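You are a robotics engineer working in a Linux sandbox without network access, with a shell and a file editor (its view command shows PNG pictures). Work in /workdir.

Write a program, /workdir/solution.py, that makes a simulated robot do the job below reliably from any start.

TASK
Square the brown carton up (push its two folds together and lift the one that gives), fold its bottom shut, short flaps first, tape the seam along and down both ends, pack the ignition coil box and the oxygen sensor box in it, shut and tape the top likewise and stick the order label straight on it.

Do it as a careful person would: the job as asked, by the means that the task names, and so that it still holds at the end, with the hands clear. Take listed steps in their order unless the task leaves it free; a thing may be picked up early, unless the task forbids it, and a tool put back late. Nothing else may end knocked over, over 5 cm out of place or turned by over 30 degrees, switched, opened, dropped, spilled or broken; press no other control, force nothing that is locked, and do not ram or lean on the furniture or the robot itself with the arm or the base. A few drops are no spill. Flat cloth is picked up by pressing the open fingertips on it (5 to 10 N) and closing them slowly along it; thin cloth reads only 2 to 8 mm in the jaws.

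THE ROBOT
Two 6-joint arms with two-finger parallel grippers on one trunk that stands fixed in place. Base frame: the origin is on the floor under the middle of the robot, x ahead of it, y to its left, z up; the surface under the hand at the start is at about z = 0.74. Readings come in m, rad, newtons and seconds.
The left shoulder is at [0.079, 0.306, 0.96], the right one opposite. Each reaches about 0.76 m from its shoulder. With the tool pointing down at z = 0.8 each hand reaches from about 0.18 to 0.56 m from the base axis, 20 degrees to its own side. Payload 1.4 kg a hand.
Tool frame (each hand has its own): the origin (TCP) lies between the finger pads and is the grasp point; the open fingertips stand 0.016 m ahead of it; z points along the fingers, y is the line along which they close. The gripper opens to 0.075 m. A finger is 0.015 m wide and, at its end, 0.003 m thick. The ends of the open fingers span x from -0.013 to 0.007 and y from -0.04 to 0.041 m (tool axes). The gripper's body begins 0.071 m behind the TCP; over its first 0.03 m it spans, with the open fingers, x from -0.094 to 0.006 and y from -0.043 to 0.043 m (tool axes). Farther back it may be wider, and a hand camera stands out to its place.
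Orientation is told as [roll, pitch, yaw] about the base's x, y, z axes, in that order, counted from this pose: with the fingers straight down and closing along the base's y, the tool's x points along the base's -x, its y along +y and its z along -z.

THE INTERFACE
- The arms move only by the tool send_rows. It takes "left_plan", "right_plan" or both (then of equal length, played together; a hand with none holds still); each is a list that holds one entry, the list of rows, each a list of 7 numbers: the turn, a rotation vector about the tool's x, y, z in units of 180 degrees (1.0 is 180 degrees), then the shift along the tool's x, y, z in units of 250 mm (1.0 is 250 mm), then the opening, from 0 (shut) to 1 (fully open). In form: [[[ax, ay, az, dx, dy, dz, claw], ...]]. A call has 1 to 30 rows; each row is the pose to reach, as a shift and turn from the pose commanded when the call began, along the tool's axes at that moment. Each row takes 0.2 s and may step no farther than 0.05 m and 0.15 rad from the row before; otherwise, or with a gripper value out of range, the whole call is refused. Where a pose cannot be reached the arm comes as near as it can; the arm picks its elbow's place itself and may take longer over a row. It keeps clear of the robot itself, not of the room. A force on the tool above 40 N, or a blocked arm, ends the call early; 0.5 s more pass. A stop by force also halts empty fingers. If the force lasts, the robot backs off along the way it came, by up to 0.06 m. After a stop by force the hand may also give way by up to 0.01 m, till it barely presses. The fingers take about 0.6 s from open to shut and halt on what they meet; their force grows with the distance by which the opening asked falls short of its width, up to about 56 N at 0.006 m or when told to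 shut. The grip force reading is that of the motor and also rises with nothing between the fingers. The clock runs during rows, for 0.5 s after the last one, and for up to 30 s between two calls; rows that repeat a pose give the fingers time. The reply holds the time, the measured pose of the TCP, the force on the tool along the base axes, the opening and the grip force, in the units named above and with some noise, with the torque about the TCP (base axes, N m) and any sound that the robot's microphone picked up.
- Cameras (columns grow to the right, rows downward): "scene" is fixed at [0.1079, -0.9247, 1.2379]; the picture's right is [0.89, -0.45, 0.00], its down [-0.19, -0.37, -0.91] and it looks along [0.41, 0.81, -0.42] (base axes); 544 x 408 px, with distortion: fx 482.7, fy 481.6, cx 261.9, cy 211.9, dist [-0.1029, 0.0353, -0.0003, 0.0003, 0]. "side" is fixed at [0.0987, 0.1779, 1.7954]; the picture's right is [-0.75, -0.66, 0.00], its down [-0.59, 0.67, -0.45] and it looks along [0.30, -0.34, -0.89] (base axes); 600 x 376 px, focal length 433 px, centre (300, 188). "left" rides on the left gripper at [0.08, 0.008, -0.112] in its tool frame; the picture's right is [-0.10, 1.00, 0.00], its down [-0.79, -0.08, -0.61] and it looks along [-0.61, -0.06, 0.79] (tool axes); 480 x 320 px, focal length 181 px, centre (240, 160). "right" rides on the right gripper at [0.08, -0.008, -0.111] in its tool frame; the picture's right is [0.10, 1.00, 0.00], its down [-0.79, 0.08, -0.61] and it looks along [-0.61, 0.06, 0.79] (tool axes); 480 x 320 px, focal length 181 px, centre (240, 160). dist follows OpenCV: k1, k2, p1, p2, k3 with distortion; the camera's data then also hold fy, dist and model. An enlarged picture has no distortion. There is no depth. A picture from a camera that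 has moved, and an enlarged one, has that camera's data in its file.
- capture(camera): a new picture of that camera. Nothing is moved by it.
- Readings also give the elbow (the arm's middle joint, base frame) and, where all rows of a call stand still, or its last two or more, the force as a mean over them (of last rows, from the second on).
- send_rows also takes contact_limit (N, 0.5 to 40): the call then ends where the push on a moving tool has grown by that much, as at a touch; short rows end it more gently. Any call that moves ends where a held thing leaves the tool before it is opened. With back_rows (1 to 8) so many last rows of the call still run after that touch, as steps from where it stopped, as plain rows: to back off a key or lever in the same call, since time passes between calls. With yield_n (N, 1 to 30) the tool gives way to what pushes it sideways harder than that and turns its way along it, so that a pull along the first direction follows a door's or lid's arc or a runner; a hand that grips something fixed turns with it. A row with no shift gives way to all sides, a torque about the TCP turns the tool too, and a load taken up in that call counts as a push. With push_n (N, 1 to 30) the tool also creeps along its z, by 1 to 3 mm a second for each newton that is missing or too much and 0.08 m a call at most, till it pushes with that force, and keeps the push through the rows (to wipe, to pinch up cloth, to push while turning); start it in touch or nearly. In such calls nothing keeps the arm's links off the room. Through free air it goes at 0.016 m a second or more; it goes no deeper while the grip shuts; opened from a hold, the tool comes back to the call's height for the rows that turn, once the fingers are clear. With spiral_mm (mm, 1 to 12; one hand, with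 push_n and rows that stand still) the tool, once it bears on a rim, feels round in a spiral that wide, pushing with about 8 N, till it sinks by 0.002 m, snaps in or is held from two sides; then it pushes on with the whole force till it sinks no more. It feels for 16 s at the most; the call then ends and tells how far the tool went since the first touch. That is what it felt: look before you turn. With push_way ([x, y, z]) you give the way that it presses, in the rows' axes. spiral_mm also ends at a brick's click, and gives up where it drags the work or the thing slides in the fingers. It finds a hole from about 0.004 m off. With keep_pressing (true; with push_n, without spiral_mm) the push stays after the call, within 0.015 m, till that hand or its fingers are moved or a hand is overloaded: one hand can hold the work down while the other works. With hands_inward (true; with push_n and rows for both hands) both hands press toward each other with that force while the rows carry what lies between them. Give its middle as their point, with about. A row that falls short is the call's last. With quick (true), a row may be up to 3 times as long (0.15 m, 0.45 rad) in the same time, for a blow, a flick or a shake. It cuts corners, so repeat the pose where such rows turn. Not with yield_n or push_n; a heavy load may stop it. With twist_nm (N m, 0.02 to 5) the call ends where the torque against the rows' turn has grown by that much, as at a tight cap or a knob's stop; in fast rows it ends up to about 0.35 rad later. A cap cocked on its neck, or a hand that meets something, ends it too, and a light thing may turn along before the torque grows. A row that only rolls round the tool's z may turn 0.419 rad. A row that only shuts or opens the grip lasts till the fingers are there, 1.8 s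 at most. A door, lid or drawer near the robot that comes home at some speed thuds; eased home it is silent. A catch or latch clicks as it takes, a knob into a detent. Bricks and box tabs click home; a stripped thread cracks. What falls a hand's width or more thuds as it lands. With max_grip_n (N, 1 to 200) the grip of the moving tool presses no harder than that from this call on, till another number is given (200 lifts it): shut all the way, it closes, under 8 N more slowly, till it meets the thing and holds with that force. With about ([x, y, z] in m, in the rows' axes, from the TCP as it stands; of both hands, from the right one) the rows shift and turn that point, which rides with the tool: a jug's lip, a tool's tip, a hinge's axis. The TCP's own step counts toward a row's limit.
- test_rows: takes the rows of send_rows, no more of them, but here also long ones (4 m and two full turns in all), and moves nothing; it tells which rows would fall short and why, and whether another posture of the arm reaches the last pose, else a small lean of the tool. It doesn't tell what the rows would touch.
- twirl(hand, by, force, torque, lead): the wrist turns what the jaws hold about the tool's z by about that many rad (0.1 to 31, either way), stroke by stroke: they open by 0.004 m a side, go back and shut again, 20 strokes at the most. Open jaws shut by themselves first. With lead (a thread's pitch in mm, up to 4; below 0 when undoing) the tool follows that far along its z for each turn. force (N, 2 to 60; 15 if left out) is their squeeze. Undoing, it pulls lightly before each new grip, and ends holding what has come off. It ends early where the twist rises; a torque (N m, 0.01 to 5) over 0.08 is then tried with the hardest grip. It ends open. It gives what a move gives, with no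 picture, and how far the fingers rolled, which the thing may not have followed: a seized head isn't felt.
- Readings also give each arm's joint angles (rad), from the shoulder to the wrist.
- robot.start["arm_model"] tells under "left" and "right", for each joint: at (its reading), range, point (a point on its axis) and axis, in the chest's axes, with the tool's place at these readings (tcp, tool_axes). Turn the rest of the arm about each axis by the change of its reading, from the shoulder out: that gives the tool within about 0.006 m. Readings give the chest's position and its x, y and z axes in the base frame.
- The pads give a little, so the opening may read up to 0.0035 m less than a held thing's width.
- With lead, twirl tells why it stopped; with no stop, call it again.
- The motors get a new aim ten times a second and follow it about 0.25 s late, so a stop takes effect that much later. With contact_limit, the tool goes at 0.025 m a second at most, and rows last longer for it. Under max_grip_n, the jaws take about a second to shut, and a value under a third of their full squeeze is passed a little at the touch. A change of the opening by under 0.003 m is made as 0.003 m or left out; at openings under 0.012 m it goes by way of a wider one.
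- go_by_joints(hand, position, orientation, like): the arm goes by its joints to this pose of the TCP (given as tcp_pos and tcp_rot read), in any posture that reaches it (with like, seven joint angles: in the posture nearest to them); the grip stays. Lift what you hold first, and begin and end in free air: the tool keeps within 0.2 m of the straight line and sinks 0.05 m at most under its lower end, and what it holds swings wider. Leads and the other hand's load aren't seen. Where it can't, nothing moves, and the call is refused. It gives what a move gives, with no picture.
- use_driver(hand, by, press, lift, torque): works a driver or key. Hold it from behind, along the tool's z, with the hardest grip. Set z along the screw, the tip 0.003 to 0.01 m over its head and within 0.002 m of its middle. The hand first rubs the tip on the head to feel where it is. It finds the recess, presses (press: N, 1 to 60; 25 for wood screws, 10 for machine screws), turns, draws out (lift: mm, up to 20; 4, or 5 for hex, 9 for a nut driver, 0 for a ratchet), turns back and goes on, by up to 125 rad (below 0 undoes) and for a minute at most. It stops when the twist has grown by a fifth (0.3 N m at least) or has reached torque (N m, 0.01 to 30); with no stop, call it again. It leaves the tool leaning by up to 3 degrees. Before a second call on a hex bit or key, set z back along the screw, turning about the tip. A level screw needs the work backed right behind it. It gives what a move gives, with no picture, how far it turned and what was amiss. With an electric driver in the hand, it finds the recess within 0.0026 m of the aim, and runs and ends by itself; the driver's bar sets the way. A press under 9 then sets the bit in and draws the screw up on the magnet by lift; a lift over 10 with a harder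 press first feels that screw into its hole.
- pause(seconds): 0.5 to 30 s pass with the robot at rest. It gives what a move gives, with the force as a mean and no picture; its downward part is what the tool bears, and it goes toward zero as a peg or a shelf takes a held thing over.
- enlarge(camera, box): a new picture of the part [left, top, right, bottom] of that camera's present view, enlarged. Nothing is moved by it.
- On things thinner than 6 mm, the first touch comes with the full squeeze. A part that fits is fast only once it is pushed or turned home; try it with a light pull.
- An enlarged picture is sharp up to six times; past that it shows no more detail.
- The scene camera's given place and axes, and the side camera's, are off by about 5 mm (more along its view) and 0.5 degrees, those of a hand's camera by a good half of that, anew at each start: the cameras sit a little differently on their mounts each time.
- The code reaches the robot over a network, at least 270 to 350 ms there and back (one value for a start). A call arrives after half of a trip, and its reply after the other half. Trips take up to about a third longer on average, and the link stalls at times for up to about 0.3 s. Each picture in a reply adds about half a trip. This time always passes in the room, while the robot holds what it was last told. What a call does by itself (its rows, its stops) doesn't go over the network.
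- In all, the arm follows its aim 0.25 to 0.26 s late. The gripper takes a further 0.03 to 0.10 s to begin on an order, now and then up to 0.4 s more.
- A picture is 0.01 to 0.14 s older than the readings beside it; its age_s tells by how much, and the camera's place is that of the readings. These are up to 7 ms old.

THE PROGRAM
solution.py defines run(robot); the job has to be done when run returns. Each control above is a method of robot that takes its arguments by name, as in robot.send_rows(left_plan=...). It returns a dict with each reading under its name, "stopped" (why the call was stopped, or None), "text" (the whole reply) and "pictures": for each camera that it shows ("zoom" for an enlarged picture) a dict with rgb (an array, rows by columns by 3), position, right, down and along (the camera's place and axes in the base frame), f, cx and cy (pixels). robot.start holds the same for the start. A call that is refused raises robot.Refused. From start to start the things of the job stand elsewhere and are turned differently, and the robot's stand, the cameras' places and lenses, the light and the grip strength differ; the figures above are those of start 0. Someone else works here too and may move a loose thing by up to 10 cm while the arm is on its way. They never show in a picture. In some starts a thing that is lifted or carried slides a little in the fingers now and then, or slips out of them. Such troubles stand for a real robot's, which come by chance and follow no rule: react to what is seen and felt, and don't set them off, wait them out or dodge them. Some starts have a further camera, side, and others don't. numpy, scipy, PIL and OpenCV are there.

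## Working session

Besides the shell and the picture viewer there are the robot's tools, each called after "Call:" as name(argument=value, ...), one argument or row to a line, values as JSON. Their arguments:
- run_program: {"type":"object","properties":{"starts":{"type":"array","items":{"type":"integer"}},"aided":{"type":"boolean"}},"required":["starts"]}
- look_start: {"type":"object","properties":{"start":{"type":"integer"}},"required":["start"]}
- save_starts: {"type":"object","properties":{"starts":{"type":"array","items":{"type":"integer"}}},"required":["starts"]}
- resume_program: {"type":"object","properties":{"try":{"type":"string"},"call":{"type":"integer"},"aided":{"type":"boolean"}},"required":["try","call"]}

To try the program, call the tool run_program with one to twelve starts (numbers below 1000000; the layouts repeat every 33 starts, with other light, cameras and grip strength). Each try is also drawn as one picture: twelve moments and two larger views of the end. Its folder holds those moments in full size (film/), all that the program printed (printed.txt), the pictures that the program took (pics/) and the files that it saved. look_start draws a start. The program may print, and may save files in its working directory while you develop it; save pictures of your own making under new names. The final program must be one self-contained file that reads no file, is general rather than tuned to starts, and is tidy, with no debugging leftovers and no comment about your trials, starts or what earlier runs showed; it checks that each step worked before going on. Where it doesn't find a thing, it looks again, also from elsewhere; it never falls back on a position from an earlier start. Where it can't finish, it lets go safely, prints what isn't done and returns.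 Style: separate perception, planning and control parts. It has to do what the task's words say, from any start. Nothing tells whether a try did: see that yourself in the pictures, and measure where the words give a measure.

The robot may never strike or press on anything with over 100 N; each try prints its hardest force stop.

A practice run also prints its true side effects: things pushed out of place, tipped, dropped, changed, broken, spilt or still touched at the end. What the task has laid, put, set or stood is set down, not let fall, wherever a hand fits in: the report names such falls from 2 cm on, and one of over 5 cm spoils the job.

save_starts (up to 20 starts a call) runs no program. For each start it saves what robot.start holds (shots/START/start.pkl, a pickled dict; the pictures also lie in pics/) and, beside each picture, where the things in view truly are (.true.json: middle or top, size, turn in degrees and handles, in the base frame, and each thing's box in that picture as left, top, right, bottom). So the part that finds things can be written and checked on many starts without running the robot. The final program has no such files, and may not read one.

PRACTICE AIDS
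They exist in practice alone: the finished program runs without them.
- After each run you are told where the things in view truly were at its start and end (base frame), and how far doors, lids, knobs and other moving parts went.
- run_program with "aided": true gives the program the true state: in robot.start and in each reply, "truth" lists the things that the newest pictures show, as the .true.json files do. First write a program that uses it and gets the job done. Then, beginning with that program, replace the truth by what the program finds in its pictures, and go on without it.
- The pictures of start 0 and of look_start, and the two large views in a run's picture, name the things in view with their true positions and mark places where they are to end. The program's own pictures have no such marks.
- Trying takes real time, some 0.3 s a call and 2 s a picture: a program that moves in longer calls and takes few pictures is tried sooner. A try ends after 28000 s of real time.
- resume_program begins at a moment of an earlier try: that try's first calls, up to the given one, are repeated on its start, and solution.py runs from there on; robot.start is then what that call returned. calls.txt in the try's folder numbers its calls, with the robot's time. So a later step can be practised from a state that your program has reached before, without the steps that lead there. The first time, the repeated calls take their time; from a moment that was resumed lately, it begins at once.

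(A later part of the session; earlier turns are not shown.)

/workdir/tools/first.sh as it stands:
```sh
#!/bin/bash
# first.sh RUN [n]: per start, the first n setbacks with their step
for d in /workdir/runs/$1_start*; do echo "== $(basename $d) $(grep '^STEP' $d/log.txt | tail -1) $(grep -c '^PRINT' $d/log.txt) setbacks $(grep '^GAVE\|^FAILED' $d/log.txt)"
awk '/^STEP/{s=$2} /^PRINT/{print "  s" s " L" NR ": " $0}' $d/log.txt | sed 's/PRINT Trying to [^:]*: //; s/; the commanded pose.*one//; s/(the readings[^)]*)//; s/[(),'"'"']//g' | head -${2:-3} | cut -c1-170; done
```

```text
truly, at the end (base frame, m): brown carton middle [0.478, -0.053, 0.792], turned -39.0 degrees; order label middle [0.403, -0.144, 0.845], turned -127.0 degrees; brown carton left top flap middle [0.377, -0.069, 0.839], turned to 90.0 degrees (shut 90.0, open 0.0); brown carton front top flap middle [0.454, -0.083, 0.843], turned to 90.2 degrees (shut 90.0, open 0.0); brown carton left wall middle [0.347, -0.046, 0.792], turned to 88.9 degrees (shut 90.0, open 0.0); brown carton back top flap middle [0.407, -0.144, 0.843], turned to 90.3 degrees (shut 90.0, open 0.0); brown carton right top flap middle [0.483, -0.157, 0.839], turned to 90.0 degrees (shut 90.0, open 0.0); brown carton back wall middle [0.382, -0.174, 0.792], turned to 91.1 degrees (shut 90.0, open 0.0); brown carton right wall middle [0.513, -0.181, 0.792], turned to 88.9 degrees (shut 90.0, open 0.0); red tape gun middle [0.589, -0.679, 0.769], turned 75.0 degrees
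truly, parts that move: brown carton back bottom flap turns from 90 (shut) to 0 (open) degrees: 0 at the start, -10.7 to 90.3 on the way, 90 at the end; brown carton front bottom flap turns from 90 (shut) to 0 (open) degrees: 0 at the start, -0.7 to 90.3 on the way, 90 at the end; brown carton left bottom flap turns from 90 (shut) to 0 (open) degrees: 0 at the start, 0 to 135.1 on the way, 89.7 at the end; brown carton back wall turns from 90 (shut) to 0 (open) degrees: 178 at the start, 45 to 178 on the way, 91.1 at the end; brown carton left wall turns from 90 (shut) to 0 (open) degrees: 2 at the start, 2 to 135 on the way, 88.9 at the end; brown carton back top flap turns from 90 (shut) to 0 (open) degrees: 0 at the start, -1.5 to 90.3 on the way, 90.3 at the end; brown carton front top flap turns from 90 (shut) to 0 (open) degrees: 0 at the start, -11.4 to 90.3 on the way, 90.2 at the end; brown carton left top flap turns from 90 (shut) to 0 (open) degrees: 0 at the start, 0 to 127.1 on the way, 90 at the end

start 3: the program ran to its end; ended at 629 s after 258 calls; force stops 1, the hardest at 40 N; side effects: none; picture: runs/067_start3/film.png
truly, at the start (base frame, m): ignition coil box middle [0.389, 0.324, 0.762], turned 121.0 degrees; brown carton inside top [0.468, 0.01, 0.818], turned -96.0 degrees; oxygen sensor box middle [0.353, 0.149, 0.76], turned 93.0 degrees; order label middle [0.514, 0.231, 0.815], turned -89.0 degrees; brown carton back bottom flap middle [0.409, -0.135, 0.751], turned to 0.0 degrees (shut 90.0, open 0.0); brown carton front bottom flap middle [0.424, 0.014, 0.742], turned to 0.0 degrees (shut 90.0, open 0.0); brown carton right bottom flap middle [0.41, -0.165, 0.744], turned to -0.0 degrees (shut 90.0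, open 0.0); brown carton left bottom flap middle [0.431, 0.044, 0.748], turned to 0.0 degrees (shut 90.0, open 0.0); label feeder middle [0.547, 0.232, 0.777], turned -89.0 degrees; brown carton back wall middle [0.498, -0.144, 0.751], turned to 178.0 degrees (shut 90.0, open 0.0); brown carton right wall middle [0.495, -0.174, 0.744], turned to 2.0 degrees (shut 90.0, open 0.0); brown carton left wall middle [0.515, 0.035, 0.748], turned to 2.0 degrees (shut 90.0, open 0.0); brown carton back top flap middle [0.586, -0.153, 0.751], turned to 0.0 degrees (shut 90.0, open 0.0); brown carton right top flap middle [0.579, -0.182, 0.744], turned to -0.0 degrees (shut 90.0, open 0.0); brown carton front top flap middle [0.601, -0.003, 0.742], turned to 0.0 degrees (shut 90.0, open 0.0); brown carton left top flap middle [0.6, 0.027, 0.748], turned to 0.0 degrees (shut 90.0, open 0.0)
truly, at the end (base frame, m): brown carton middle [0.374, -0.163, 0.866], turned -38.0 degrees; ignition coil box middle [0.389, 0.324, 0.762], turned 121.0 degrees; brown carton inside top [0.422, -0.103, 0.911], turned -38.0 degrees; oxygen sensor box middle [0.352, 0.148, 0.76], turned 92.0 degrees; order label middle [0.514, 0.231, 0.815], turned -89.0 degrees; brown carton left bottom flap middle [0.368, -0.061, 0.915], turned to 87.2 degrees (shut 90.0, open 0.0); brown carton back bottom flap middle [0.454, -0.065, 0.944], turned to 44.9 degrees (shut 90.0, open 0.0); brown carton front bottom flap middle [0.391, -0.142, 0.945], turned to 43.7 degrees (shut 90.0, open 0.0); brown carton left wall middle [0.338, -0.037, 0.866], turned to 89.0 degrees (shut 90.0, open 0.0); brown carton back wall middle [0.471, -0.043, 0.866], turned to 91.0 degrees (shut 90.0, open 0.0); brown carton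 right bottom flap middle [0.477, -0.145, 0.915], turned to 87.3 degrees (shut 90.0, open 0.0); brown carton left top flap middle [0.339, -0.038, 0.782], turned to 1.0 degrees (shut 90.0, open 0.0); brown carton right wall middle [0.507, -0.169, 0.866], turned to 89.0 degrees (shut 90.0, open 0.0); brown carton back top flap middle [0.47, -0.044, 0.778], turned to 0.8 degrees (shut 90.0, open 0.0); brown carton front top flap middle [0.375, -0.163, 0.778], turned to 0.5 degrees (shut 90.0, open 0.0); brown carton right top flap middle [0.507, -0.169, 0.782], turned to -0.0 degrees (shut 90.0, open 0.0)
truly, parts that move: brown carton back bottom flap turns from 90 (shut) to 0 (open) degrees: 0 at the start, -11.2 to 78.3 on the way, 44.9 at the end; brown carton front bottom flap turns from 90 (shut) to 0 (open) degrees: 0 at the start, 0 to 78.2 on the way, 43.7 at the end; brown carton right bottom flap turns from 90 (shut) to 0 (open) degrees: -0 at the start, -0 to 133.9 on the way, 87.3 at the end; brown carton left bottom flap turns from 90 (shut) to 0 (open) degrees: 0 at the start, 0 to 133.4 on the way, 87.2 at the end; brown carton back wall turns from 90 (shut) to 0 (open) degrees: 178 at the start, 45.7 to 178 on the way, 91 at the end; brown carton right wall turns from 90 (shut) to 0 (open) degrees: 2 at the start, 2 to 134.3 on the way, 89 at the end; brown carton left wall turns from 90 (shut) to 0 (open) degrees: 2 at the start, 2 to 134.3 on the way, 89 at the end; brown carton back top flap turns from 90 (shut) to 0 (open) degrees: 0 at the start, 0 to 1.5 on the way, 0.8 at the end

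start 30: the program ran to its end; ended at 1306 s after 528 calls; force stops 0; side effects: none; picture: runs/067_start30/film.png
truly, at the start (base frame, m): brown carton middle [0.339, -0.052, 0.742], turned -76.0 degrees; ignition coil box middle [0.229, 0.162, 0.762], turned -77.0 degrees; brown carton inside top [0.296, -0.063, 0.818], turned -76.0 degrees; oxygen sensor box middle [0.382, 0.15, 0.76], turned -54.0 degrees; order label middle [0.517, 0.167, 0.815], turned -106.0 degrees; brown carton back wall middle [0.376, -0.197, 0.751], turned to 178.0 degrees (shut 90.0, open 0.0); brown carton back bottom flap middle [0.29, -0.219, 0.751], turned to 0.0 degrees (shut 90.0, open 0.0); brown carton front bottom flap middle [0.253, -0.074, 0.742], turned to 0.0 degrees (shut 90.0, open 0.0); brown carton left wall middle [0.332, -0.023, 0.748], turned to 2.0 degrees (shut 90.0, open 0.0); brown carton left bottom flap middle [0.25, -0.044, 0.748], turned to 0.0 degrees (shut 90.0, open 0.0); brown carton right wall middle [0.384, -0.227, 0.744], turned to 2.0 degrees (shut 90.0, open 0.0); brown carton right bottom flap middle [0.302, -0.248, 0.744], turned to -0.0 degrees (shut 90.0, open 0.0); brown carton back top flap middle [0.463, -0.176, 0.751], turned to 0.0 degrees (shut 90.0, open 0.0); brown carton front top flap middle [0.426, -0.03, 0.742], turned to 0.0 degrees (shut 90.0, open 0.0); brown carton left top flap middle [0.414, -0.002, 0.748], turned to 0.0 degrees (shut 90.0, open 0.0); brown carton right top flap middle [0.466, -0.206, 0.744], turned to -0.0 degrees (shut 90.0, open 0.0)
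truly, at the end (base frame, m): brown carton middle [0.467, -0.047, 0.792], turned -39.0 degrees; order label middle [0.397, -0.131, 0.845], turned -128.0 degrees; brown carton left top flap middle [0.366, -0.063, 0.839], turned to 90.0 degrees (shut 90.0, open 0.0); brown carton back top flap middle [0.395, -0.137, 0.843], turned to 90.3 degrees (shut 90.0, open 0.0); brown carton front top flap middle [0.443, -0.076, 0.843], turned to 90.2 degrees (shut 90.0, open 0.0); brown carton left wall middle [0.336, -0.039, 0.792], turned to 89.4 degrees (shut 90.0, open 0.0); brown carton back wall middle [0.371, -0.166, 0.792], turned to 90.6 degrees (shut 90.0, open 0.0); brown carton right top flap middle [0.472, -0.151, 0.839], turned to 90.0 degrees (shut 90.0, open 0.0); brown carton right wall middle [0.502, -0.175, 0.792], turned to 89.4 degrees (shut 90.0, open 0.0); label feeder middle [0.549, 0.158, 0.777], turned -106.0 degrees; red tape gun middle [0.455, -0.448, 0.769], turned 12.0 degrees; brown carton back bottom flap middle [0.395, -0.137, 0.742], turned to 90.0 degrees (shut 90.0, open 0.0)
truly, parts that move: brown carton back wall turns from 90 (shut) to 0 (open) degrees: 178 at the start, 45 to 178 on the way, 90.6 at the end; brown carton back bottom flap turns from 90 (shut) to 0 (open) degrees: 0 at the start, -10.5 to 90.3 on the way, 90 at the end; brown carton front bottom flap turns from 90 (shut) to 0 (open) degrees: 0 at the start, -0.6 to 90.3 on the way, 90 at the end; brown carton left wall turns from 90 (shut) to 0 (open) degrees: 2 at the start, 2 to 135 on the way, 89.4 at the end; brown carton left bottom flap turns from 90 (shut) to 0 (open) degrees: 0 at the start, 0 to 135.8 on the way, 89.7 at the end; brown carton right wall turns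 from 90 (shut) to 0 (open) degrees: 2 at the start, 2 to 135 on the way, 89.4 at the end; brown carton right bottom flap turns from 90 (shut) to 0 (open) degrees: -0 at the start, -0 to 135.6 on the way, 89.7 at the end; brown carton back top flap turns from 90 (shut) to 0 (open) degrees: 0 at the start, 0 to 90.3 on the way, 90.3 at the end
```

```bash
cd /workdir && tools/first.sh 067 4 | cut -c1-260; wc -l src/*.py; cat tools/batch.sh tools/build.sh
```

```text
== 067_start11 STEP 23 end t=1124 call=428 real=2590 0 setbacks 
== 067_start12 STEP 23 end t=1153 call=437 real=2642 0 setbacks 
== 067_start15 STEP 23 end t=1204 call=452 real=2713 0 setbacks 
== 067_start16 STEP 23 end t=1253 call=483 real=2818 1 setbacks 
  s2 L33: stopped in row 3 left hand: the held thing left the tool [make_room 1781 carry 1725 take 1701 go 1560]
== 067_start18 STEP 23 end t=1262 call=483 real=2876 1 setbacks 
  s1 L24: an arm fell short of its aim [park_gun 1757 carry 1726 put 1712 leave 1715]
== 067_start19 STEP 23 end t=1148 call=435 real=2661 0 setbacks 
== 067_start20 STEP 23 end t=1230 call=486 real=2776 1 setbacks 
  s20 L347: an arm fell short of its aim [lay_label 2077 go 1560 move 1508 play 2189]
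== 067_start22 STEP 23 end t=1192 call=450 real=2675 0 setbacks 
== 067_start23 STEP 22 put the gun back t=1279 call=491 real=2865 5 setbacks GAVE UP
  s2 L34: stopped in row 13 left hand: the held thing left the tool [make_room 1781 carry 1726 put 1709 travel 1566]
  s10 L148: stopped in row 5 right hand: the held thing left the tool [tape 1948 take 1701 go 1560 move 1508]
  s13 L241: stopped in row 22 left hand: the held thing left the tool [pack 2027 carry 1726 put 1709 travel 1566]
  s22 L414: stopped in row 5 right hand: the held thing left the tool [return_gun 1765 carry 1726 put 1709 travel 1566]
== 067_start3 STEP 10 tape the bottom t=376 call=146 real=750 5 setbacks GAVE UP
  s4 L42: stopped in row 18 right hand: the force on the tool passed its limit at 40 N  [square_up 1819 go 1560 move 1508 play 2189]
  s10 L201: stopped in row 16 right hand: the held thing left the tool [tape 1949 travel 1566 travel 1524 play 2189]
  s10 L233: a pose is out of the right hands reach [tape 1948 take 1699 seize 1691 go 1560]
  s10 L270: a pose is out of the right hands reach [tape 1948 take 1699 seize 1691 go 1560]
== 067_start30 STEP 23 end t=1306 call=528 real=2884 3 setbacks 
  s14 L223: stopped in row 4 left hand: the held thing left the tool [pack 2027 carry 1726 put 1709 travel 1566]
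  s19 L310: stopped in row 5 right hand: the held thing left the tool [tape 1949 travel 1566 travel 1524 play 2189]
  s22 L398: stopped in row 5 right hand: the held thing left the tool [return_gun 1765 carry 1725 take 1701 go 1560]
== 067_start9 STEP 19 tape the top t=1029 call=385 real=2236 5 setbacks GAVE UP
  s14 L225: stopped in row 5 left hand: the held thing left the tool [pack 2027 carry 1726 put 1709 travel 1566]
  s19 L324: stopped in row 8 right hand: the held thing left the tool [tape 1949 travel 1566 travel 1524 play 2189]
  s19 L346: a pose is out of the right hands reach [tape 1948 take 1699 seize 1691 go 1560]
  s19 L367: a pose is out of the right hands reach [tape 1948 take 1699 seize 1691 go 1560]
   172 src/a_geom.py
   268 src/b_things.py
   478 src/c_vision.py
   214 src/d_plan.py
   243 src/d_strokes.py
   150 src/e_control.py
   562 src/f_job.py
  2087 total
#!/bin/bash
cd /workdir; tools/build.sh 'RETRY=True; cv2.setNumThreads(1); LIMIT=3600' $1; sed -i 's/self.patience = \[\], 12/self.patience = [], 4/' solution.py; grep -c "patience = \[\], 4" solution.py; python3 -m pyflakes solution.py 2>/dev/null | grep -v "imported but\|redefinition" | head; date
#!/bin/bash
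# build.sh 'python config lines' [exp file]
cd /workdir; (cat src/*.py exp/dev.py; [ -n "$2" ] && cat exp/$2.py; echo "$1") > solution.py; python3 -m py_compile solution.py
```

```bash
cd /workdir && cat src/f_job.py
```

```text
class Job:
    """The steps of the job; each looks first, acts, and checks what came of it."""

    def __init__(self, robot):
        calibration = Calibration()
        self.rig = Rig(robot, calibration)
        self.eyes = Eyes(robot, self.rig.hands, calibration)
        self.left, self.right = self.rig.hands
        self.carton, self.gun, self.feeder, self.leaflet = Carton(), Gun(), Feeder(), Leaflet()
        self.items = [Item('ignition coil box', (0.15, 0.052, 0.045), 'blue', 2.5), Item('oxygen sensor box', (0.11, 0.045, 0.04), 'green', 1.2)]
        self.label = None
        self.on_table, self.patience = [], 12
        self.edge, self.flat_spot, self.spot = None, None, vec(0.42, -0.14)

    def steps(self):
        def closing(end):
            return [('fold the right %s flap' % end, self.fold_short, RIGHT), ('fold the left %s flap' % end, self.fold_short, LEFT),
                    ('fold the front %s flap' % end, self.fold_long, FRONT), ('fold the back %s flap' % end, self.fold_long, BACK),
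                    ('tape the ' + end, self.tape)]
        return [('find the things', self.survey), ('lay the gun ready', self.park_gun), ('make room', self.make_room),
                ('draw the carton near', self.slide_carton), ('square the carton up', self.square_up),
                ('stand it on end', self.stand_up, Carton.BOTTOM_UP), *closing('bottom'),
                ('lay the carton down', self.lay_down), ('stand it upright', self.stand_up, Carton.UPRIGHT),
                ('pack the first box', self.pack), ('pack the second box', self.pack),
                *closing('top'), ('lay the label on', self.lay_label), ('press the label down', self.press_label),
                ('put the gun back', self.return_gun)]

    def blocks(self, *without):
        return [block for thing in self.on_table if thing not in (*without, self.left.load, self.right.load) for block in thing.blocks()]

    def go(self, hand, *aims, step=0.008, within=1.0, **options):
        self.make_way(hand, aims)
        self.rig.move({hand: aims}, step, **options)
        if gap(hand.pose, hand.aim.T)[0] > within:
            raise Setback('something holds the %s hand back' % hand.side)

    def travel(self, hand, aim):
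        self.make_way(hand, [aim])
        self.rig.travel(hand, aim, self.blocks())

    def make_way(self, hand, aims):
        other = self.rig.other(hand)
        if other.idle and arms_gap((hand, aims), (other, [other.aim])) < 0.05:
            self.watch(other, aims)

    def watch(self, hand, other_aims=()):
        """Takes the hand out of the other's way, to where its camera sees the carton."""
        other = self.rig.other(hand)
        for aim in lookouts(hand, vec(*self.spot, TABLE + 0.1)):
            if arms_gap((hand, [aim]), (other, [other.aim, *other_aims])) > 0.08:
                break
        if max(gap(aim.T, hand.aim.T)) > 0.05:
            self.rig.travel(hand, aim, self.blocks())
        hand.idle = True

    def see(self, thing, *spread):
        pictures = self.eyes.pictures(thing, self.blocks(thing) if thing in self.on_table else [])
        if not self.eyes.locate(thing, thing.spread(*spread), pictures):
            raise Setback('the %s is not to be seen' % thing.name)
        return pictures

    def confirm(self, thing, *spread):
        """A last look at a thing for which a hand stands ready."""
        before = thing.frame
        self.see(thing, *spread)
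        if not near(before, thing.frame, 0.03, 14):
            raise Setback('the %s has moved' % thing.name)

    def line_up(self, hand, stroke, thing, *spread):
        """Goes to where stroke() begins, and plans it anew after a last look at the thing."""
        self.travel(hand, stroke()[0])
        self.confirm(thing, *spread)
        aims = stroke()
        if not near(aims[0].T, hand.aim.T, 0.06, 25):
            self.travel(hand, aims[0])
        return aims

    def check_grasp(self, hand, thing, *spread):
        """Sees the hand's load beside the thing, and notes how it now sits in the jaws."""
        held, before = Held(hand), hand.grasp
        pictures = [self.eyes.picture(camera, self.blocks(thing)) for camera in self.eyes.first]
        if not self.eyes.match([thing, held], [thing.spread(*spread)], pictures):
            raise Setback('the %s is not to be seen beside the %s' % (held.name, thing.name))
        hand.grasp = held.grasp
        if not near(before, hand.grasp, 0.012, 8):
            raise Setback('the %s has slid in the jaws' % held.name)

    def look_round(self, things):
        """Looks over the table from ever more sides until these things are found."""
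        def found(thing):
            if thing is self.carton and thing.former:
                return self.eyes.settle_stance(thing, pictures)
            return thing in self.on_table and self.eyes.follow(thing, thing.spread(0.01, 0.08, *thing.play), pictures) or self.eyes.find(thing, pictures)
        pictures = []
        for count, views in enumerate(VIEWS):
            for hand, eye, target in zip(self.rig.hands, views[::2], views[1::2]):
                self.rig.travel(hand, viewpoint(hand, vec(*eye, 1.18), vec(*target, TABLE)), self.blocks() + [Block(np.eye(4), (0, -1, 0), (1, 1, 0.85))])
                hand.idle = True
            pictures = pictures[-4:] + [self.eyes.picture(camera) for camera in self.eyes.first]
            things = [thing for thing in things if not (count and found(thing))]
            if not things:
                return pictures
        raise Setback('the %s is not to be seen' % things[0].name)

    def let_go(self, hand):
        """Sets the hand's load down where it lay, or draws the hand back from what it touches."""
        if hand.load and hand.width > hand.load.width / 2 > hand.aim.width:
            self.go(hand, above(hand, hand.pose, max(0.05, min(0.15, 0.98 - hand.point()[2]))))
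            self.put(hand, hand.load.frame)
        elif hand.point()[2] < 1.02 and not hand.idle:
            hand.load = None
            self.go(hand, Aim(hand.pose))
            self.rig.grip(hand, min(OPEN, hand.width + 0.02))
            self.go(hand, above(hand, shifted(hand.aim.T, -0.06 * hand.aim.T[:3, 2]), 0.015))
        hand.load = None

    def recover(self):
        """Both hands let go and withdraw, and everything is looked for anew."""
        for _ in range(3):
            for action, hand in itertools.product((self.let_go, self.watch), self.rig.hands):
                with contextlib.suppress(Setback):
                    action(hand)
            if all(hand.idle and not hand.load for hand in self.rig.hands):
                with contextlib.suppress(Setback):
                    self.look_round([thing for thing in self.on_table if not (thing is self.feeder and self.label)])
                return True
        return False

    def attempt(self, name, step, *arguments):
        for _ in range(5):
            try:
                step(*arguments)
                return True
            except Setback as setback:
                print('Trying to %s: %s' % (name, setback))
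            self.patience -= 1
            if not self.recover() or self.patience < 0:
                break
        return False

    def survey(self):
        things = [self.carton, *self.items, self.feeder, self.gun, self.leaflet]
        for hand in self.rig.hands:
            self.rig.relax(hand)
        pictures = self.look_round(things)
        self.eyes.match(things, [thing.spread(0.005, 0.03) for thing in things], pictures)
        self.on_table, self.edge = things, table_edge(pictures, things)
        self.choose_spot()

    def choose_spot(self):
        """Where the carton is worked on: well on the table, and with room for the left hand beside the feeder."""
        def room(place):
            q = self.left.kin.ik(Squaring(place).left(0, out=0.015).T)[0]
            return min(0.01, clearance(self.left.kin, q, hand_balls(0), self.feeder.blocks(), floor=0)[0])
        depth = np.clip(0.1 - apply(inv(self.edge), (0, -0.15, TABLE))[0], 0.415, 0.445)
        self.spot = vec(depth, -0.14 - (depth - 0.415))
        self.flat_spot = max((flat_pose(min(depth, 0.43) - back, y, 0) for back in (0, 0.015) for y in (-0.2, -0.21, -0.22, -0.23)), key=room)

    def seize(self, hand, thing, grasp):
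        """Grips the thing where it is seen to lie from just above."""
        self.travel(hand, above(hand, thing.frame @ grasp, 0.09, width=OPEN))
        self.confirm(thing, 0.008, 0.06)
        T = thing.frame @ grasp
        self.go(hand, above(hand, T, 0.045), Aim(T, bears=0), step=0.015, within=0.016)
        self.rig.grip(hand, 0, thing.squeeze)
        if not 0.75 < hand.width / thing.width < 1.2:
            raise Setback('the %s is not in the jaws' % thing.name)
        thing.note_home()
        return T

    def take(self, hand, thing, grasp):
        T = self.seize(hand, thing, grasp)
        hand.load, hand.grasp = thing, grasp
        self.go(hand, above(hand, T, 0.008), above(hand, T, 0.03), step=0.012)

    def release(self, hand, width):
        self.rig.grip(hand, width)
        hand.load = None

    def put(self, hand, place):
        T, thing = place @ hand.grasp, hand.load
        self.travel(hand, above(hand, T, 0.03))
        self.go(hand, above(hand, T, 0.004), above(hand, T, -0.002, bears=0))
        thing.put(place)
        self.leave(hand, T)

    def leave(self, hand, T):
        self.release(hand, OPEN)
        self.go(hand, above(hand, T, 0.04), above(hand, T, 0.08), step=0.02)

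    def carry(self, thing, hands, places):
        """Takes the thing to one of the places(); where no hand can, it is first drawn nearer."""
        for _ in range(4):
            plan = plan_carry(thing, hands, places(), self.blocks(thing))
            if plan:
                hand, grasp, place = plan
                self.watch(self.rig.other(hand))
                self.take(hand, thing, grasp)
                self.put(hand, place)
                return self.confirm(thing, 0.008, 0.06)
            self.draw_near(thing, hands)
        raise Setback('no hand can carry the %s' % thing.name)

    def draw_near(self, thing, hands):
        """Drags the thing by its near end, or else hooks it with the shut fingers."""
        def stroke():
            return reachable(hand, (hooking(hand, thing, end, camera) for end in thing.ends for camera in (1, -1)), 0.04, self.blocks(thing), 0)
        hands = sorted(hands, key=lambda hand: np.linalg.norm(thing.frame[:3, 3] - hand.kin.base))
        hand, grasp, shift = plan_drag(thing, hands, self.blocks(thing), self.edge) or (hands[0], None, None)
        self.watch(self.rig.other(hand))
        if grasp is not None:
            self.go(hand, Aim(shifted(self.seize(hand, thing, grasp), shift)))
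            thing.put(shifted(thing.frame, shift))
            self.leave(hand, hand.aim.T)
        elif lies_on_table(thing, shifted(thing.frame, -0.06 * X), self.edge):
            aims = self.line_up(hand, stroke, thing, 0.008, 0.06)
            thing.note_home()
            self.go(hand, *aims, step=0.01)
        self.watch(hand)
        self.see(thing, 0.015, 0.15)

    def gun_grasp(self):
        return grasp_at(Gun.handle, 15)

    def park_gun(self):
        """Lays the gun down turned, so that it can be gripped with the camera toward its nose."""
        places = [np.r_[(x, y) - (rot(Z, rad(yaw)) @ Gun.ROLL)[:2], rad(yaw)]
                  for x in np.arange(0.42, 0.53, 0.02) for y in np.arange(-0.69, -0.58, 0.02) for yaw in (25, 35, 45)]
        places.sort(key=lambda p: np.linalg.norm((p - self.gun.state) * (1, 1, 0.1)))
        self.carry(self.gun, [self.right], lambda: (T for T in free_places(self.gun, places, self.blocks(self.gun), self.edge)
                                                    if self.right.margin([Aim(shifted(T @ self.gun_grasp(), Z * 0.04), 5 * Z)]) > 0.15))

    def return_gun(self):
        home = self.gun.home
        inward = unit(self.right.kin.base[:2] - home[:2])
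        places = [flat_pose(*home + (*inward * shift, rad(turn))) for shift, turn in ((0, 0), (0.015, 0), (0.015, -10), (0.025, -17), (0.035, -21))]
        if not near(self.gun.frame, places[0], 0.03, 14):
            self.carry(self.gun, [self.right], lambda: places)
        self.watch(self.right)

    def work_place(self, stance):
        return flat_pose(self.spot[0], -0.215, rad(12)) if stance == Carton.UPRIGHT else flat_pose(*self.spot, rad(20))

    def places_near(self, item, blocks):
        places = np.array(list(itertools.product(np.arange(0.26, 0.65, 0.02), np.arange(-0.44, 0.4, 0.02), np.radians(range(-180, 180, 15)))))
        change = np.c_[places[:, :2] - item.state[:2], 0.05 * wrap(places[:, 2] - item.state[2])]
        return free_places(item, places[np.argsort(np.linalg.norm(change, axis=1))], self.blocks(item) + blocks, self.edge)

    def make_room(self):
        """Moves the items out of the way of the carton and of the hand at its left fold."""
        zones = [Block(self.flat_spot, (-0.15, -0.3, 0), (0.15, 0.2, 0.1)), Block(self.flat_spot, (-0.1, 0, 0), (0.1, 0.27, 0.1))]
        for item in sorted(self.items, key=lambda item: -item.state[1]):
            if min(zone.distance(apply(item.frame, item.balls[:, :3])).min() for zone in zones) < 0.03:
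                self.carry(item, self.rig.hands, lambda: self.places_near(item, zones))

    def slide_carton(self):
        goal = self.flat_spot
        for _ in range(4):
            if near(self.carton.frame, goal, 0.02, 6):
                return
            frames = [blend(self.carton.frame, goal, s) for s in np.linspace(0, 1, 7)]
            own_side = np.clip(0.18 * self.carton.state[2], -0.09, 0.09)
            strokes = {hand: reachable(hand, (dragging(hand, frames, (x, y)) for x in (own_side * np.sign(y), 0, -0.09, 0.09)), 0.03)
                       for hand, y in zip(self.rig.hands, (0.135, -0.115))}
            for hand, stroke in strokes.items():
                self.travel(hand, stroke[0])
            self.rig.move(strokes, 0.01)
            self.carton.put(goal)
            self.see(self.carton, 0.015, 0.1)
        raise Setback('the carton does not follow the fingers')

    def square_up(self):
        left, right, carton = self.left, self.right, self.carton
        if carton.opening > 65:
            return
        angle, down = (2, 3) if carton.opening < 8 else (carton.opening, 0)
        if down:
            self.slide_carton()
        stroke = Squaring(carton.frame)
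        self.travel(left, eased(left, stroke.left(0, out=0.015, up=0.09)))
        self.travel(right, eased(right, stroke.right(angle, 0, 0, out=0.015, up=0.09)))
        self.confirm(carton, 0.006, 0.03)
        stroke = Squaring(carton.frame)
        self.rig.move({left: [stroke.left(0, out=0.015, up=0.012), stroke.left(0, out=0.015), stroke.left(2), stroke.left(7)],
                       right: [stroke.right(angle, 0, 0, out=0.015, up=0.012), stroke.right(angle, 0, -down / 2, out=0.015),
                               stroke.right(angle, 2, -down / 2), stroke.right(angle, 7, -down)]}, max_grip_n=15)
        stroke.feel(left, right, angle)
        self.rig.move({hand: [eased(hand, aim) for aim in aims] for hand, aims in zip(self.rig.hands, stroke.opening(angle))})
        self.go(left, stroke.left(0, 24, 0.025, 0.03), stroke.left(0, 24, 0.05, 0.09), stroke.left(0, 24, 0.14, 0.14), step=0.025)
        carton.state[3] = rad(82)
        self.watch(left)
        self.go(right, *stroke.overbending())
        self.watch(right)
        self.see(carton, 0.012, 0.08, 0.2)
        if carton.opening < 65:
            raise Setback('the carton has not opened')

    def slide_tube(self):
        """Slides the lying tube between two fingertips to where its flap can be taken."""
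        carton, goal = self.carton, flat_pose(self.spot[0] + 0.012, self.flat_spot[1, 3], rad(3))
        for _ in range(3):
            if near(carton.frame, shifted(goal, 0.015 * Y), 0.045, 14):
                return
            for hand in self.rig.hands:
                self.travel(hand, sliding(hand, carton.frame, goal)[0])
            self.confirm(carton, 0.008, 0.06, 0.04)
            self.rig.move({hand: sliding(hand, carton.frame, goal) for hand in self.rig.hands})
            carton.put(goal)
            self.see(carton, 0.015, 0.1, 0.1)
        raise Setback('the carton does not follow the fingers')

    def stand_up(self, stance):
        """Stands the lying carton on its far end."""
        def stroke():
            start = carton.frame
            crease = apply(inv(start), carton.crease(BACK)[:3, 3])
            vault = vaulting(start, crease, shifted(end, (0.015, -0.015, 0)), HEIGHT + (BOARD if stance == carton.UPRIGHT else FLAP))
            return onto_upper_flap(start, crease) + [eased(right, aim, 0.05 * Z) for aim in vault]
        right, carton, end = self.right, self.carton, self.work_place(stance)
        if carton.stance == stance:
            return
        self.square_up()
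        self.slide_tube()
        self.watch(self.left)
        self.make_way(right, stroke())
        aims = self.line_up(right, stroke, carton, 0.008, 0.06, 0.04)
        self.go(right, *aims[1:4], step=0.02, within=0.02)
        self.go(right, aims[4], step=0.004, max_grip_n=200)
        self.grip_board(right)
        carton.expect(stance, end)
        self.go(right, *aims[5:], step=0.01)
        self.rig.grip(right, 0.035)
        self.go(right, above(right, right.aim.T, 0.06), step=0.015)
        self.see(carton, 0.015, 0.12, 0.2, (0.05, 0.05, 0.1, 0.05))
        carton.former = None

    def grip_board(self, hand):
        self.rig.grip(hand, 0)
        if not 0.001 < hand.width < 0.007:
            raise Setback('the flap is not in the jaws')

    def see_flap(self, side):
        self.see(self.carton, 0.01, 0.08, 0.06, 0.04 + Carton.LOOSE * np.eye(4)[side])
        return self.carton.flaps[side]

    def fold_short(self, side):
        """Holds the flap bent well past flat, so that it springs back little."""
        right, carton = self.right, self.carton
        depth = 0.035 if carton.stance == carton.BOTTOM_UP else 0.031

        def stroke():
            return reachable(right, (ramping(right, carton.crease(side), depth, swivel) for swivel in (0, 6, -6, 12, -12, 18, -18)),
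                             blocks=carton.part_blocks()[4:8:2])
        self.lead_carton(self.work_place(carton.stance))
        self.watch(self.left)
        aims = self.line_up(right, stroke, carton, 0.006, 0.04, 0.03, [0.04] * 4)
        self.go(right, *aims[:-4], rest=2)
        for _ in range(2):
            short = right.point()[2] - carton.crease(side)[2, 3] + depth
            if short > 0.005:
                self.go(right, right.aim.but(T=shifted(right.aim.T, -Z * 0.004)), step=0.002)
        self.rig.pause(25)
        self.go(right, *aims[-4:], step=0.012)
        carton.state[3], carton.state[4 + side] = rad(88), rad(77)
        if self.see_flap(side) < 52:
            raise Setback('the flap has sprung back')

    def take_flap(self, strokes):
        """The left jaws take a long flap; strokes(pitch) gives the choices. Gives what remains of the stroke."""
        def stroke():
            return reachable(self.left, (s for pitch in range(5, 33, 3) for s in strokes(pitch)), 0.05, self.blocks(self.carton))
        aims = self.line_up(self.left, stroke, self.carton, 0.006, 0.04, 0.03, [0.04] * 4)
        self.go(self.left, *aims[:2], step=0.015, within=0.015)
        self.grip_board(self.left)
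        return aims[2:]

    def leave_flap(self, aims):
        self.go(self.left, *aims[:-1])
        self.rig.grip(self.left, 0.022)
        self.go(self.left, aims[-1], step=0.015)

    def lead_carton(self, place, shift=0.04, turn=12):
        """Leads the carton to the place by a long flap, unless it is about there."""
        carton = self.carton
        for _ in range(3):
            if near(carton.frame, place, shift, turn):
                return
            self.watch(self.right)
            self.leave_flap(self.take_flap(lambda pitch: [leading(carton.crease(side), carton.flaps[side], pitch, place @ inv(carton.frame))
                                                          for side in (BACK, FRONT)]))
            carton.put(place)
            self.see(carton, 0.01, 0.08, 0.06, [0.05] * 4)
        raise Setback('the carton does not follow the hand')

    def fold_long(self, side):
        """While the first long flap passes over the short ones, the right hand holds them down."""
        left, right, carton = self.left, self.right, self.carton
        self.lead_carton(self.work_place(carton.stance))
        if side == FRONT:
            self.travel(right, bridging(carton.top, 0.1))
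        aims = self.take_flap(lambda pitch: [rolling_over(carton.crease(side), carton.flaps[side], pitch)])
        if side == FRONT:
            self.go(right, bridging(carton.top, 0.025), bridging(carton.top, -0.002, 2))
            self.go(left, *aims[:2], within=0.015)
            self.go(right, bridging(carton.top, 0.11), step=0.015)
            self.watch(right)
        self.go(left, *aims[1:4], within=0.015)
        self.go(left, *aims[4:-2])
        self.rig.pause(10)
        self.leave_flap(aims[-2:])
        carton.state[[3, 4 + RIGHT, 4 + LEFT, 4 + side]] = np.radians((89, 87, 87, 44))
        if self.see_flap(side) < 35:
            raise Setback('the flap has sprung back')

    def tape(self):
        left, right, carton = self.left, self.right, self.carton
        ajar = carton.flaps[BACK] < 65
        if ajar:
            self.lead_carton(flat_pose(self.spot[0], -0.105, rad(52)), 0.018, 4)
        self.travel(left, eased(left, straddling(carton.top, 0.1)))
        self.take(right, self.gun, self.gun_grasp())
        self.travel(right, Taping(carton.top, right.grasp).onto_first_end()[0])
        self.check_grasp(right, carton, 0.006, 0.04, 0.01, [0.05] * 4)
        top, gun = carton.top, Taping(carton.top, right.grasp)
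        self.go(left, *shutting(top, ajar), within=0.02)
        carton.state[3:] = math.pi / 2
        self.go(right, *gun.onto_first_end())
        gun.feel(right, Y)
        self.go(right, *gun.onto_top())
        gun.feel(right, Z)
        self.go(right, *gun.to_middle(), within=0.025)
        self.go(left, *stepping_aside(top), step=0.015)
        self.go(right, *gun.to_corner())
        gun.feel(right, Z)
        self.go(right, *gun.round_corner(), within=0.02)
        self.go(left, steadying(top, 0.002, 18, 2))
        self.go(right, *gun.onto_second_end())
        gun.feel(right, Y)
        self.go(right, *gun.cutting())
        self.go(left, steadying(top, 0.002, 18))
        self.go(right, *gun.leaving(), step=0.012)
        self.go(left, steadying(top, 0.002), steadying(top, 0.05), eased(left, steadying(top @ pose(np.eye(3), (0.03, 0.12, 0)), 0.06)), step=0.015)
        self.put(right, self.gun.frame)
        self.check_tape()
        carton.taped = True

    def check_tape(self):
        top = self.carton.top
        self.watch(self.left)
        self.travel(self.right, viewpoint(self.right, apply(top, (-0.2, -0.28, 0.07)), apply(top, (-0.03, -0.2, -0.15))))
        contrast = tape_contrast(self.carton, self.see(self.carton, 0.01, 0.06))
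        if (contrast < 0.15).any():
            raise Setback('a stretch of the seam is bare')

    def turn_carton(self):
        carton = self.carton
        if carton.state[2] < rad(22):
            return
        for hand in self.rig.hands:
            self.travel(hand, turning(hand, carton.top, 0.03, 0.08))
        self.confirm(carton, 0.01, 0.06)
        tops = [carton.top @ pose(rot(Z, turn), 0) for turn in np.linspace(0, rad(14) - carton.state[2], 7)]
        self.rig.move({hand: [turning(hand, tops[0], 0.025), *[turning(hand, top, push=1) for top in tops],
                              turning(hand, tops[-1], 0.03), turning(hand, tops[-1], 0.06, 0.05)] for hand in self.rig.hands})
        carton.put(tops[-1])

    def lay_down(self):
        """Lifts the carton between two fingertips, about which it swings onto its side."""
        def pinch(F, *rows, step=0.008):
            self.rig.move({hand: [pinching(hand, F, *row) for row in rows] for hand in self.rig.hands}, step)
        carton = self.carton
        if carton.stance != carton.BOTTOM_UP:
            return
        self.turn_carton()
        for hand in self.rig.hands:
            self.travel(hand, pinching(hand, carton.frame, -0.045, 0.16, 0.05))
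        self.confirm(carton, 0.012, 0.1)
        start, end = carton.frame, flat_pose(self.spot[0], -0.125, rad(6))
        pinch(start, (-0.045, 0.12, 0.02), step=0.015)
        carton.expect(carton.ON_SIDE, end @ pose(np.eye(3), -Y * WIDTH / 2))
        pinch(start, (-0.045, 0.12, 0, 2), (-0.045, 0.12, 0, 8), (-0.02, 0.145, 0, 8), (0, 0.165, 0, 8), (0.02, 0.176, 0, 8), step=0.006)
        pinch(end, (0, 0.176, 0, 8), (0, 0.122, 0, 8), (0, 0.122), (0, 0.122, 0.025))
        pinch(end, (0, 0.2, 0.07), step=0.02)
        self.see(carton, 0.015, 0.1)
        carton.former = None

    def pack(self):
        right, carton = self.right, self.carton
        items = [item for item in self.items if item in self.on_table]
        item = min(items, key=lambda i: np.linalg.norm(i.frame[:3, 3] - right.kin.base))
        grasps = [grasp_at(item.handle, Item.LEAN, turned) for turned in (False, True)]

        def ways(place, spare=0.0):
            return [g for g in grasps if right.kin.ik(shifted(place @ g, Z * 0.02))[1] > spare and can_grasp(right, place @ g, self.blocks(item))]

        def stroke():
            ends = sorted((1, -1), key=lambda end: -end * right.aim.T[:3, 0] @ carton.frame[:3, 1])
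            return reachable(right, (packing(right, item, carton.frame, len(items) == 2, end) for end in ends), blocks=carton.part_blocks())
        if not ways(item.frame, 0.1):
            self.carry(item, self.rig.hands, lambda: (T for T in self.places_near(item, []) if ways(T, 0.2)))
        self.watch(self.left)
        self.take(right, item, max(ways(item.frame), key=lambda g: right.kin.ik(item.frame @ g)[1]))
        down = self.line_up(right, stroke, carton, 0.006, 0.04, 0, [0.04] * 4)
        self.go(right, *down[:3], within=0.02)
        self.go(right, *down[3:], rest=2, within=0.025)
        self.release(right, item.width + 0.009)
        self.on_table.remove(item)
        self.go(right, *down[-2::-1], step=0.012)
        if area_inside(item, carton, self.see(carton, 0.008, 0.06, 0, [0.04] * 4)) < 0.3:
            self.on_table.append(item)
            raise Setback('the %s is not in the carton' % item.name)

    def label_place(self):
        return self.carton.top @ pose(rot(Z, -math.pi / 2), (-0.038, 0, BOARD / 2))

    def take_label(self):
        """Gives the way in which the left jaws hold it."""
        left, feeder = self.left, self.feeder

        def source():
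            return shifted(feeder.frame, Z * Feeder.HEIGHT)
        strokes = (lifting_label(source(), grasp) + laying_label(self.label_place(), grasp) for grasp in label_grasps())
        grasp = inv(source()) @ reachable(left, strokes, blocks=self.blocks())[2].T
        aims = self.line_up(left, lambda: lifting_label(source(), grasp), feeder, 0.006, 0.04)
        self.go(left, *aims[:3], within=0.012)
        self.rig.grip(left, 0)
        self.go(left, *aims[3:], step=0.012)
        return grasp

    def lay_label(self):
        """The left hand lays the label on till it lies straight, and lets go once the right hand has pressed its far end down."""
        left, right = self.left, self.right
        self.watch(right)
        if self.label and self.eyes.follow(self.label, self.label.spread(0.02, 0.2), self.eyes.pictures(self.label, [])):
            return
        grasp, label = self.take_label(), Label()
        self.label, place = label, self.label_place()
        self.travel(left, laying_label(place, grasp)[0])
        for tries_left in (2, 1, 0):
            self.go(left, *laying_label(place, grasp)[1:3], step=0.006)
            self.travel(right, dabbing(right, self.label_place(), 0.085, 0.05))
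            label.put(self.label_place())
            label.rise = rad(8)
            self.see(label, 0.01, 0.1)
            if near(label.frame, self.label_place(), 0.01, 2.5) or not tries_left:
                break
            self.go(left, *laying_label(place, grasp)[1::-1])
            place = self.label_place() @ inv(label.frame) @ place
        self.go(right, *[dabbing(right, label.frame, 0.035, *row) for row in ((0.025, 0), (0.002, 0), (0.002, 10))])
        self.go(left, *laying_label(place, grasp)[3:], step=0.006)
        self.watch(left)

    def press_label(self):
        right, label = self.right, self.label
        label.rise = 0
        if right.idle:
            self.travel(right, dabbing(right, label.frame, 0.04, 0.05))
        self.go(right, *[dabbing(right, label.frame, along, *row) for along in (0.04, 0.02, 0, -0.02, -0.04)
                         for row in ((0.015, 0), (0.002, 0), (0.002, 9), (0.002, 0), (0.015, 0))], dabbing(right, label.frame, 0.06, 0.08))
        self.see(label, 0.008, 0.05)
```

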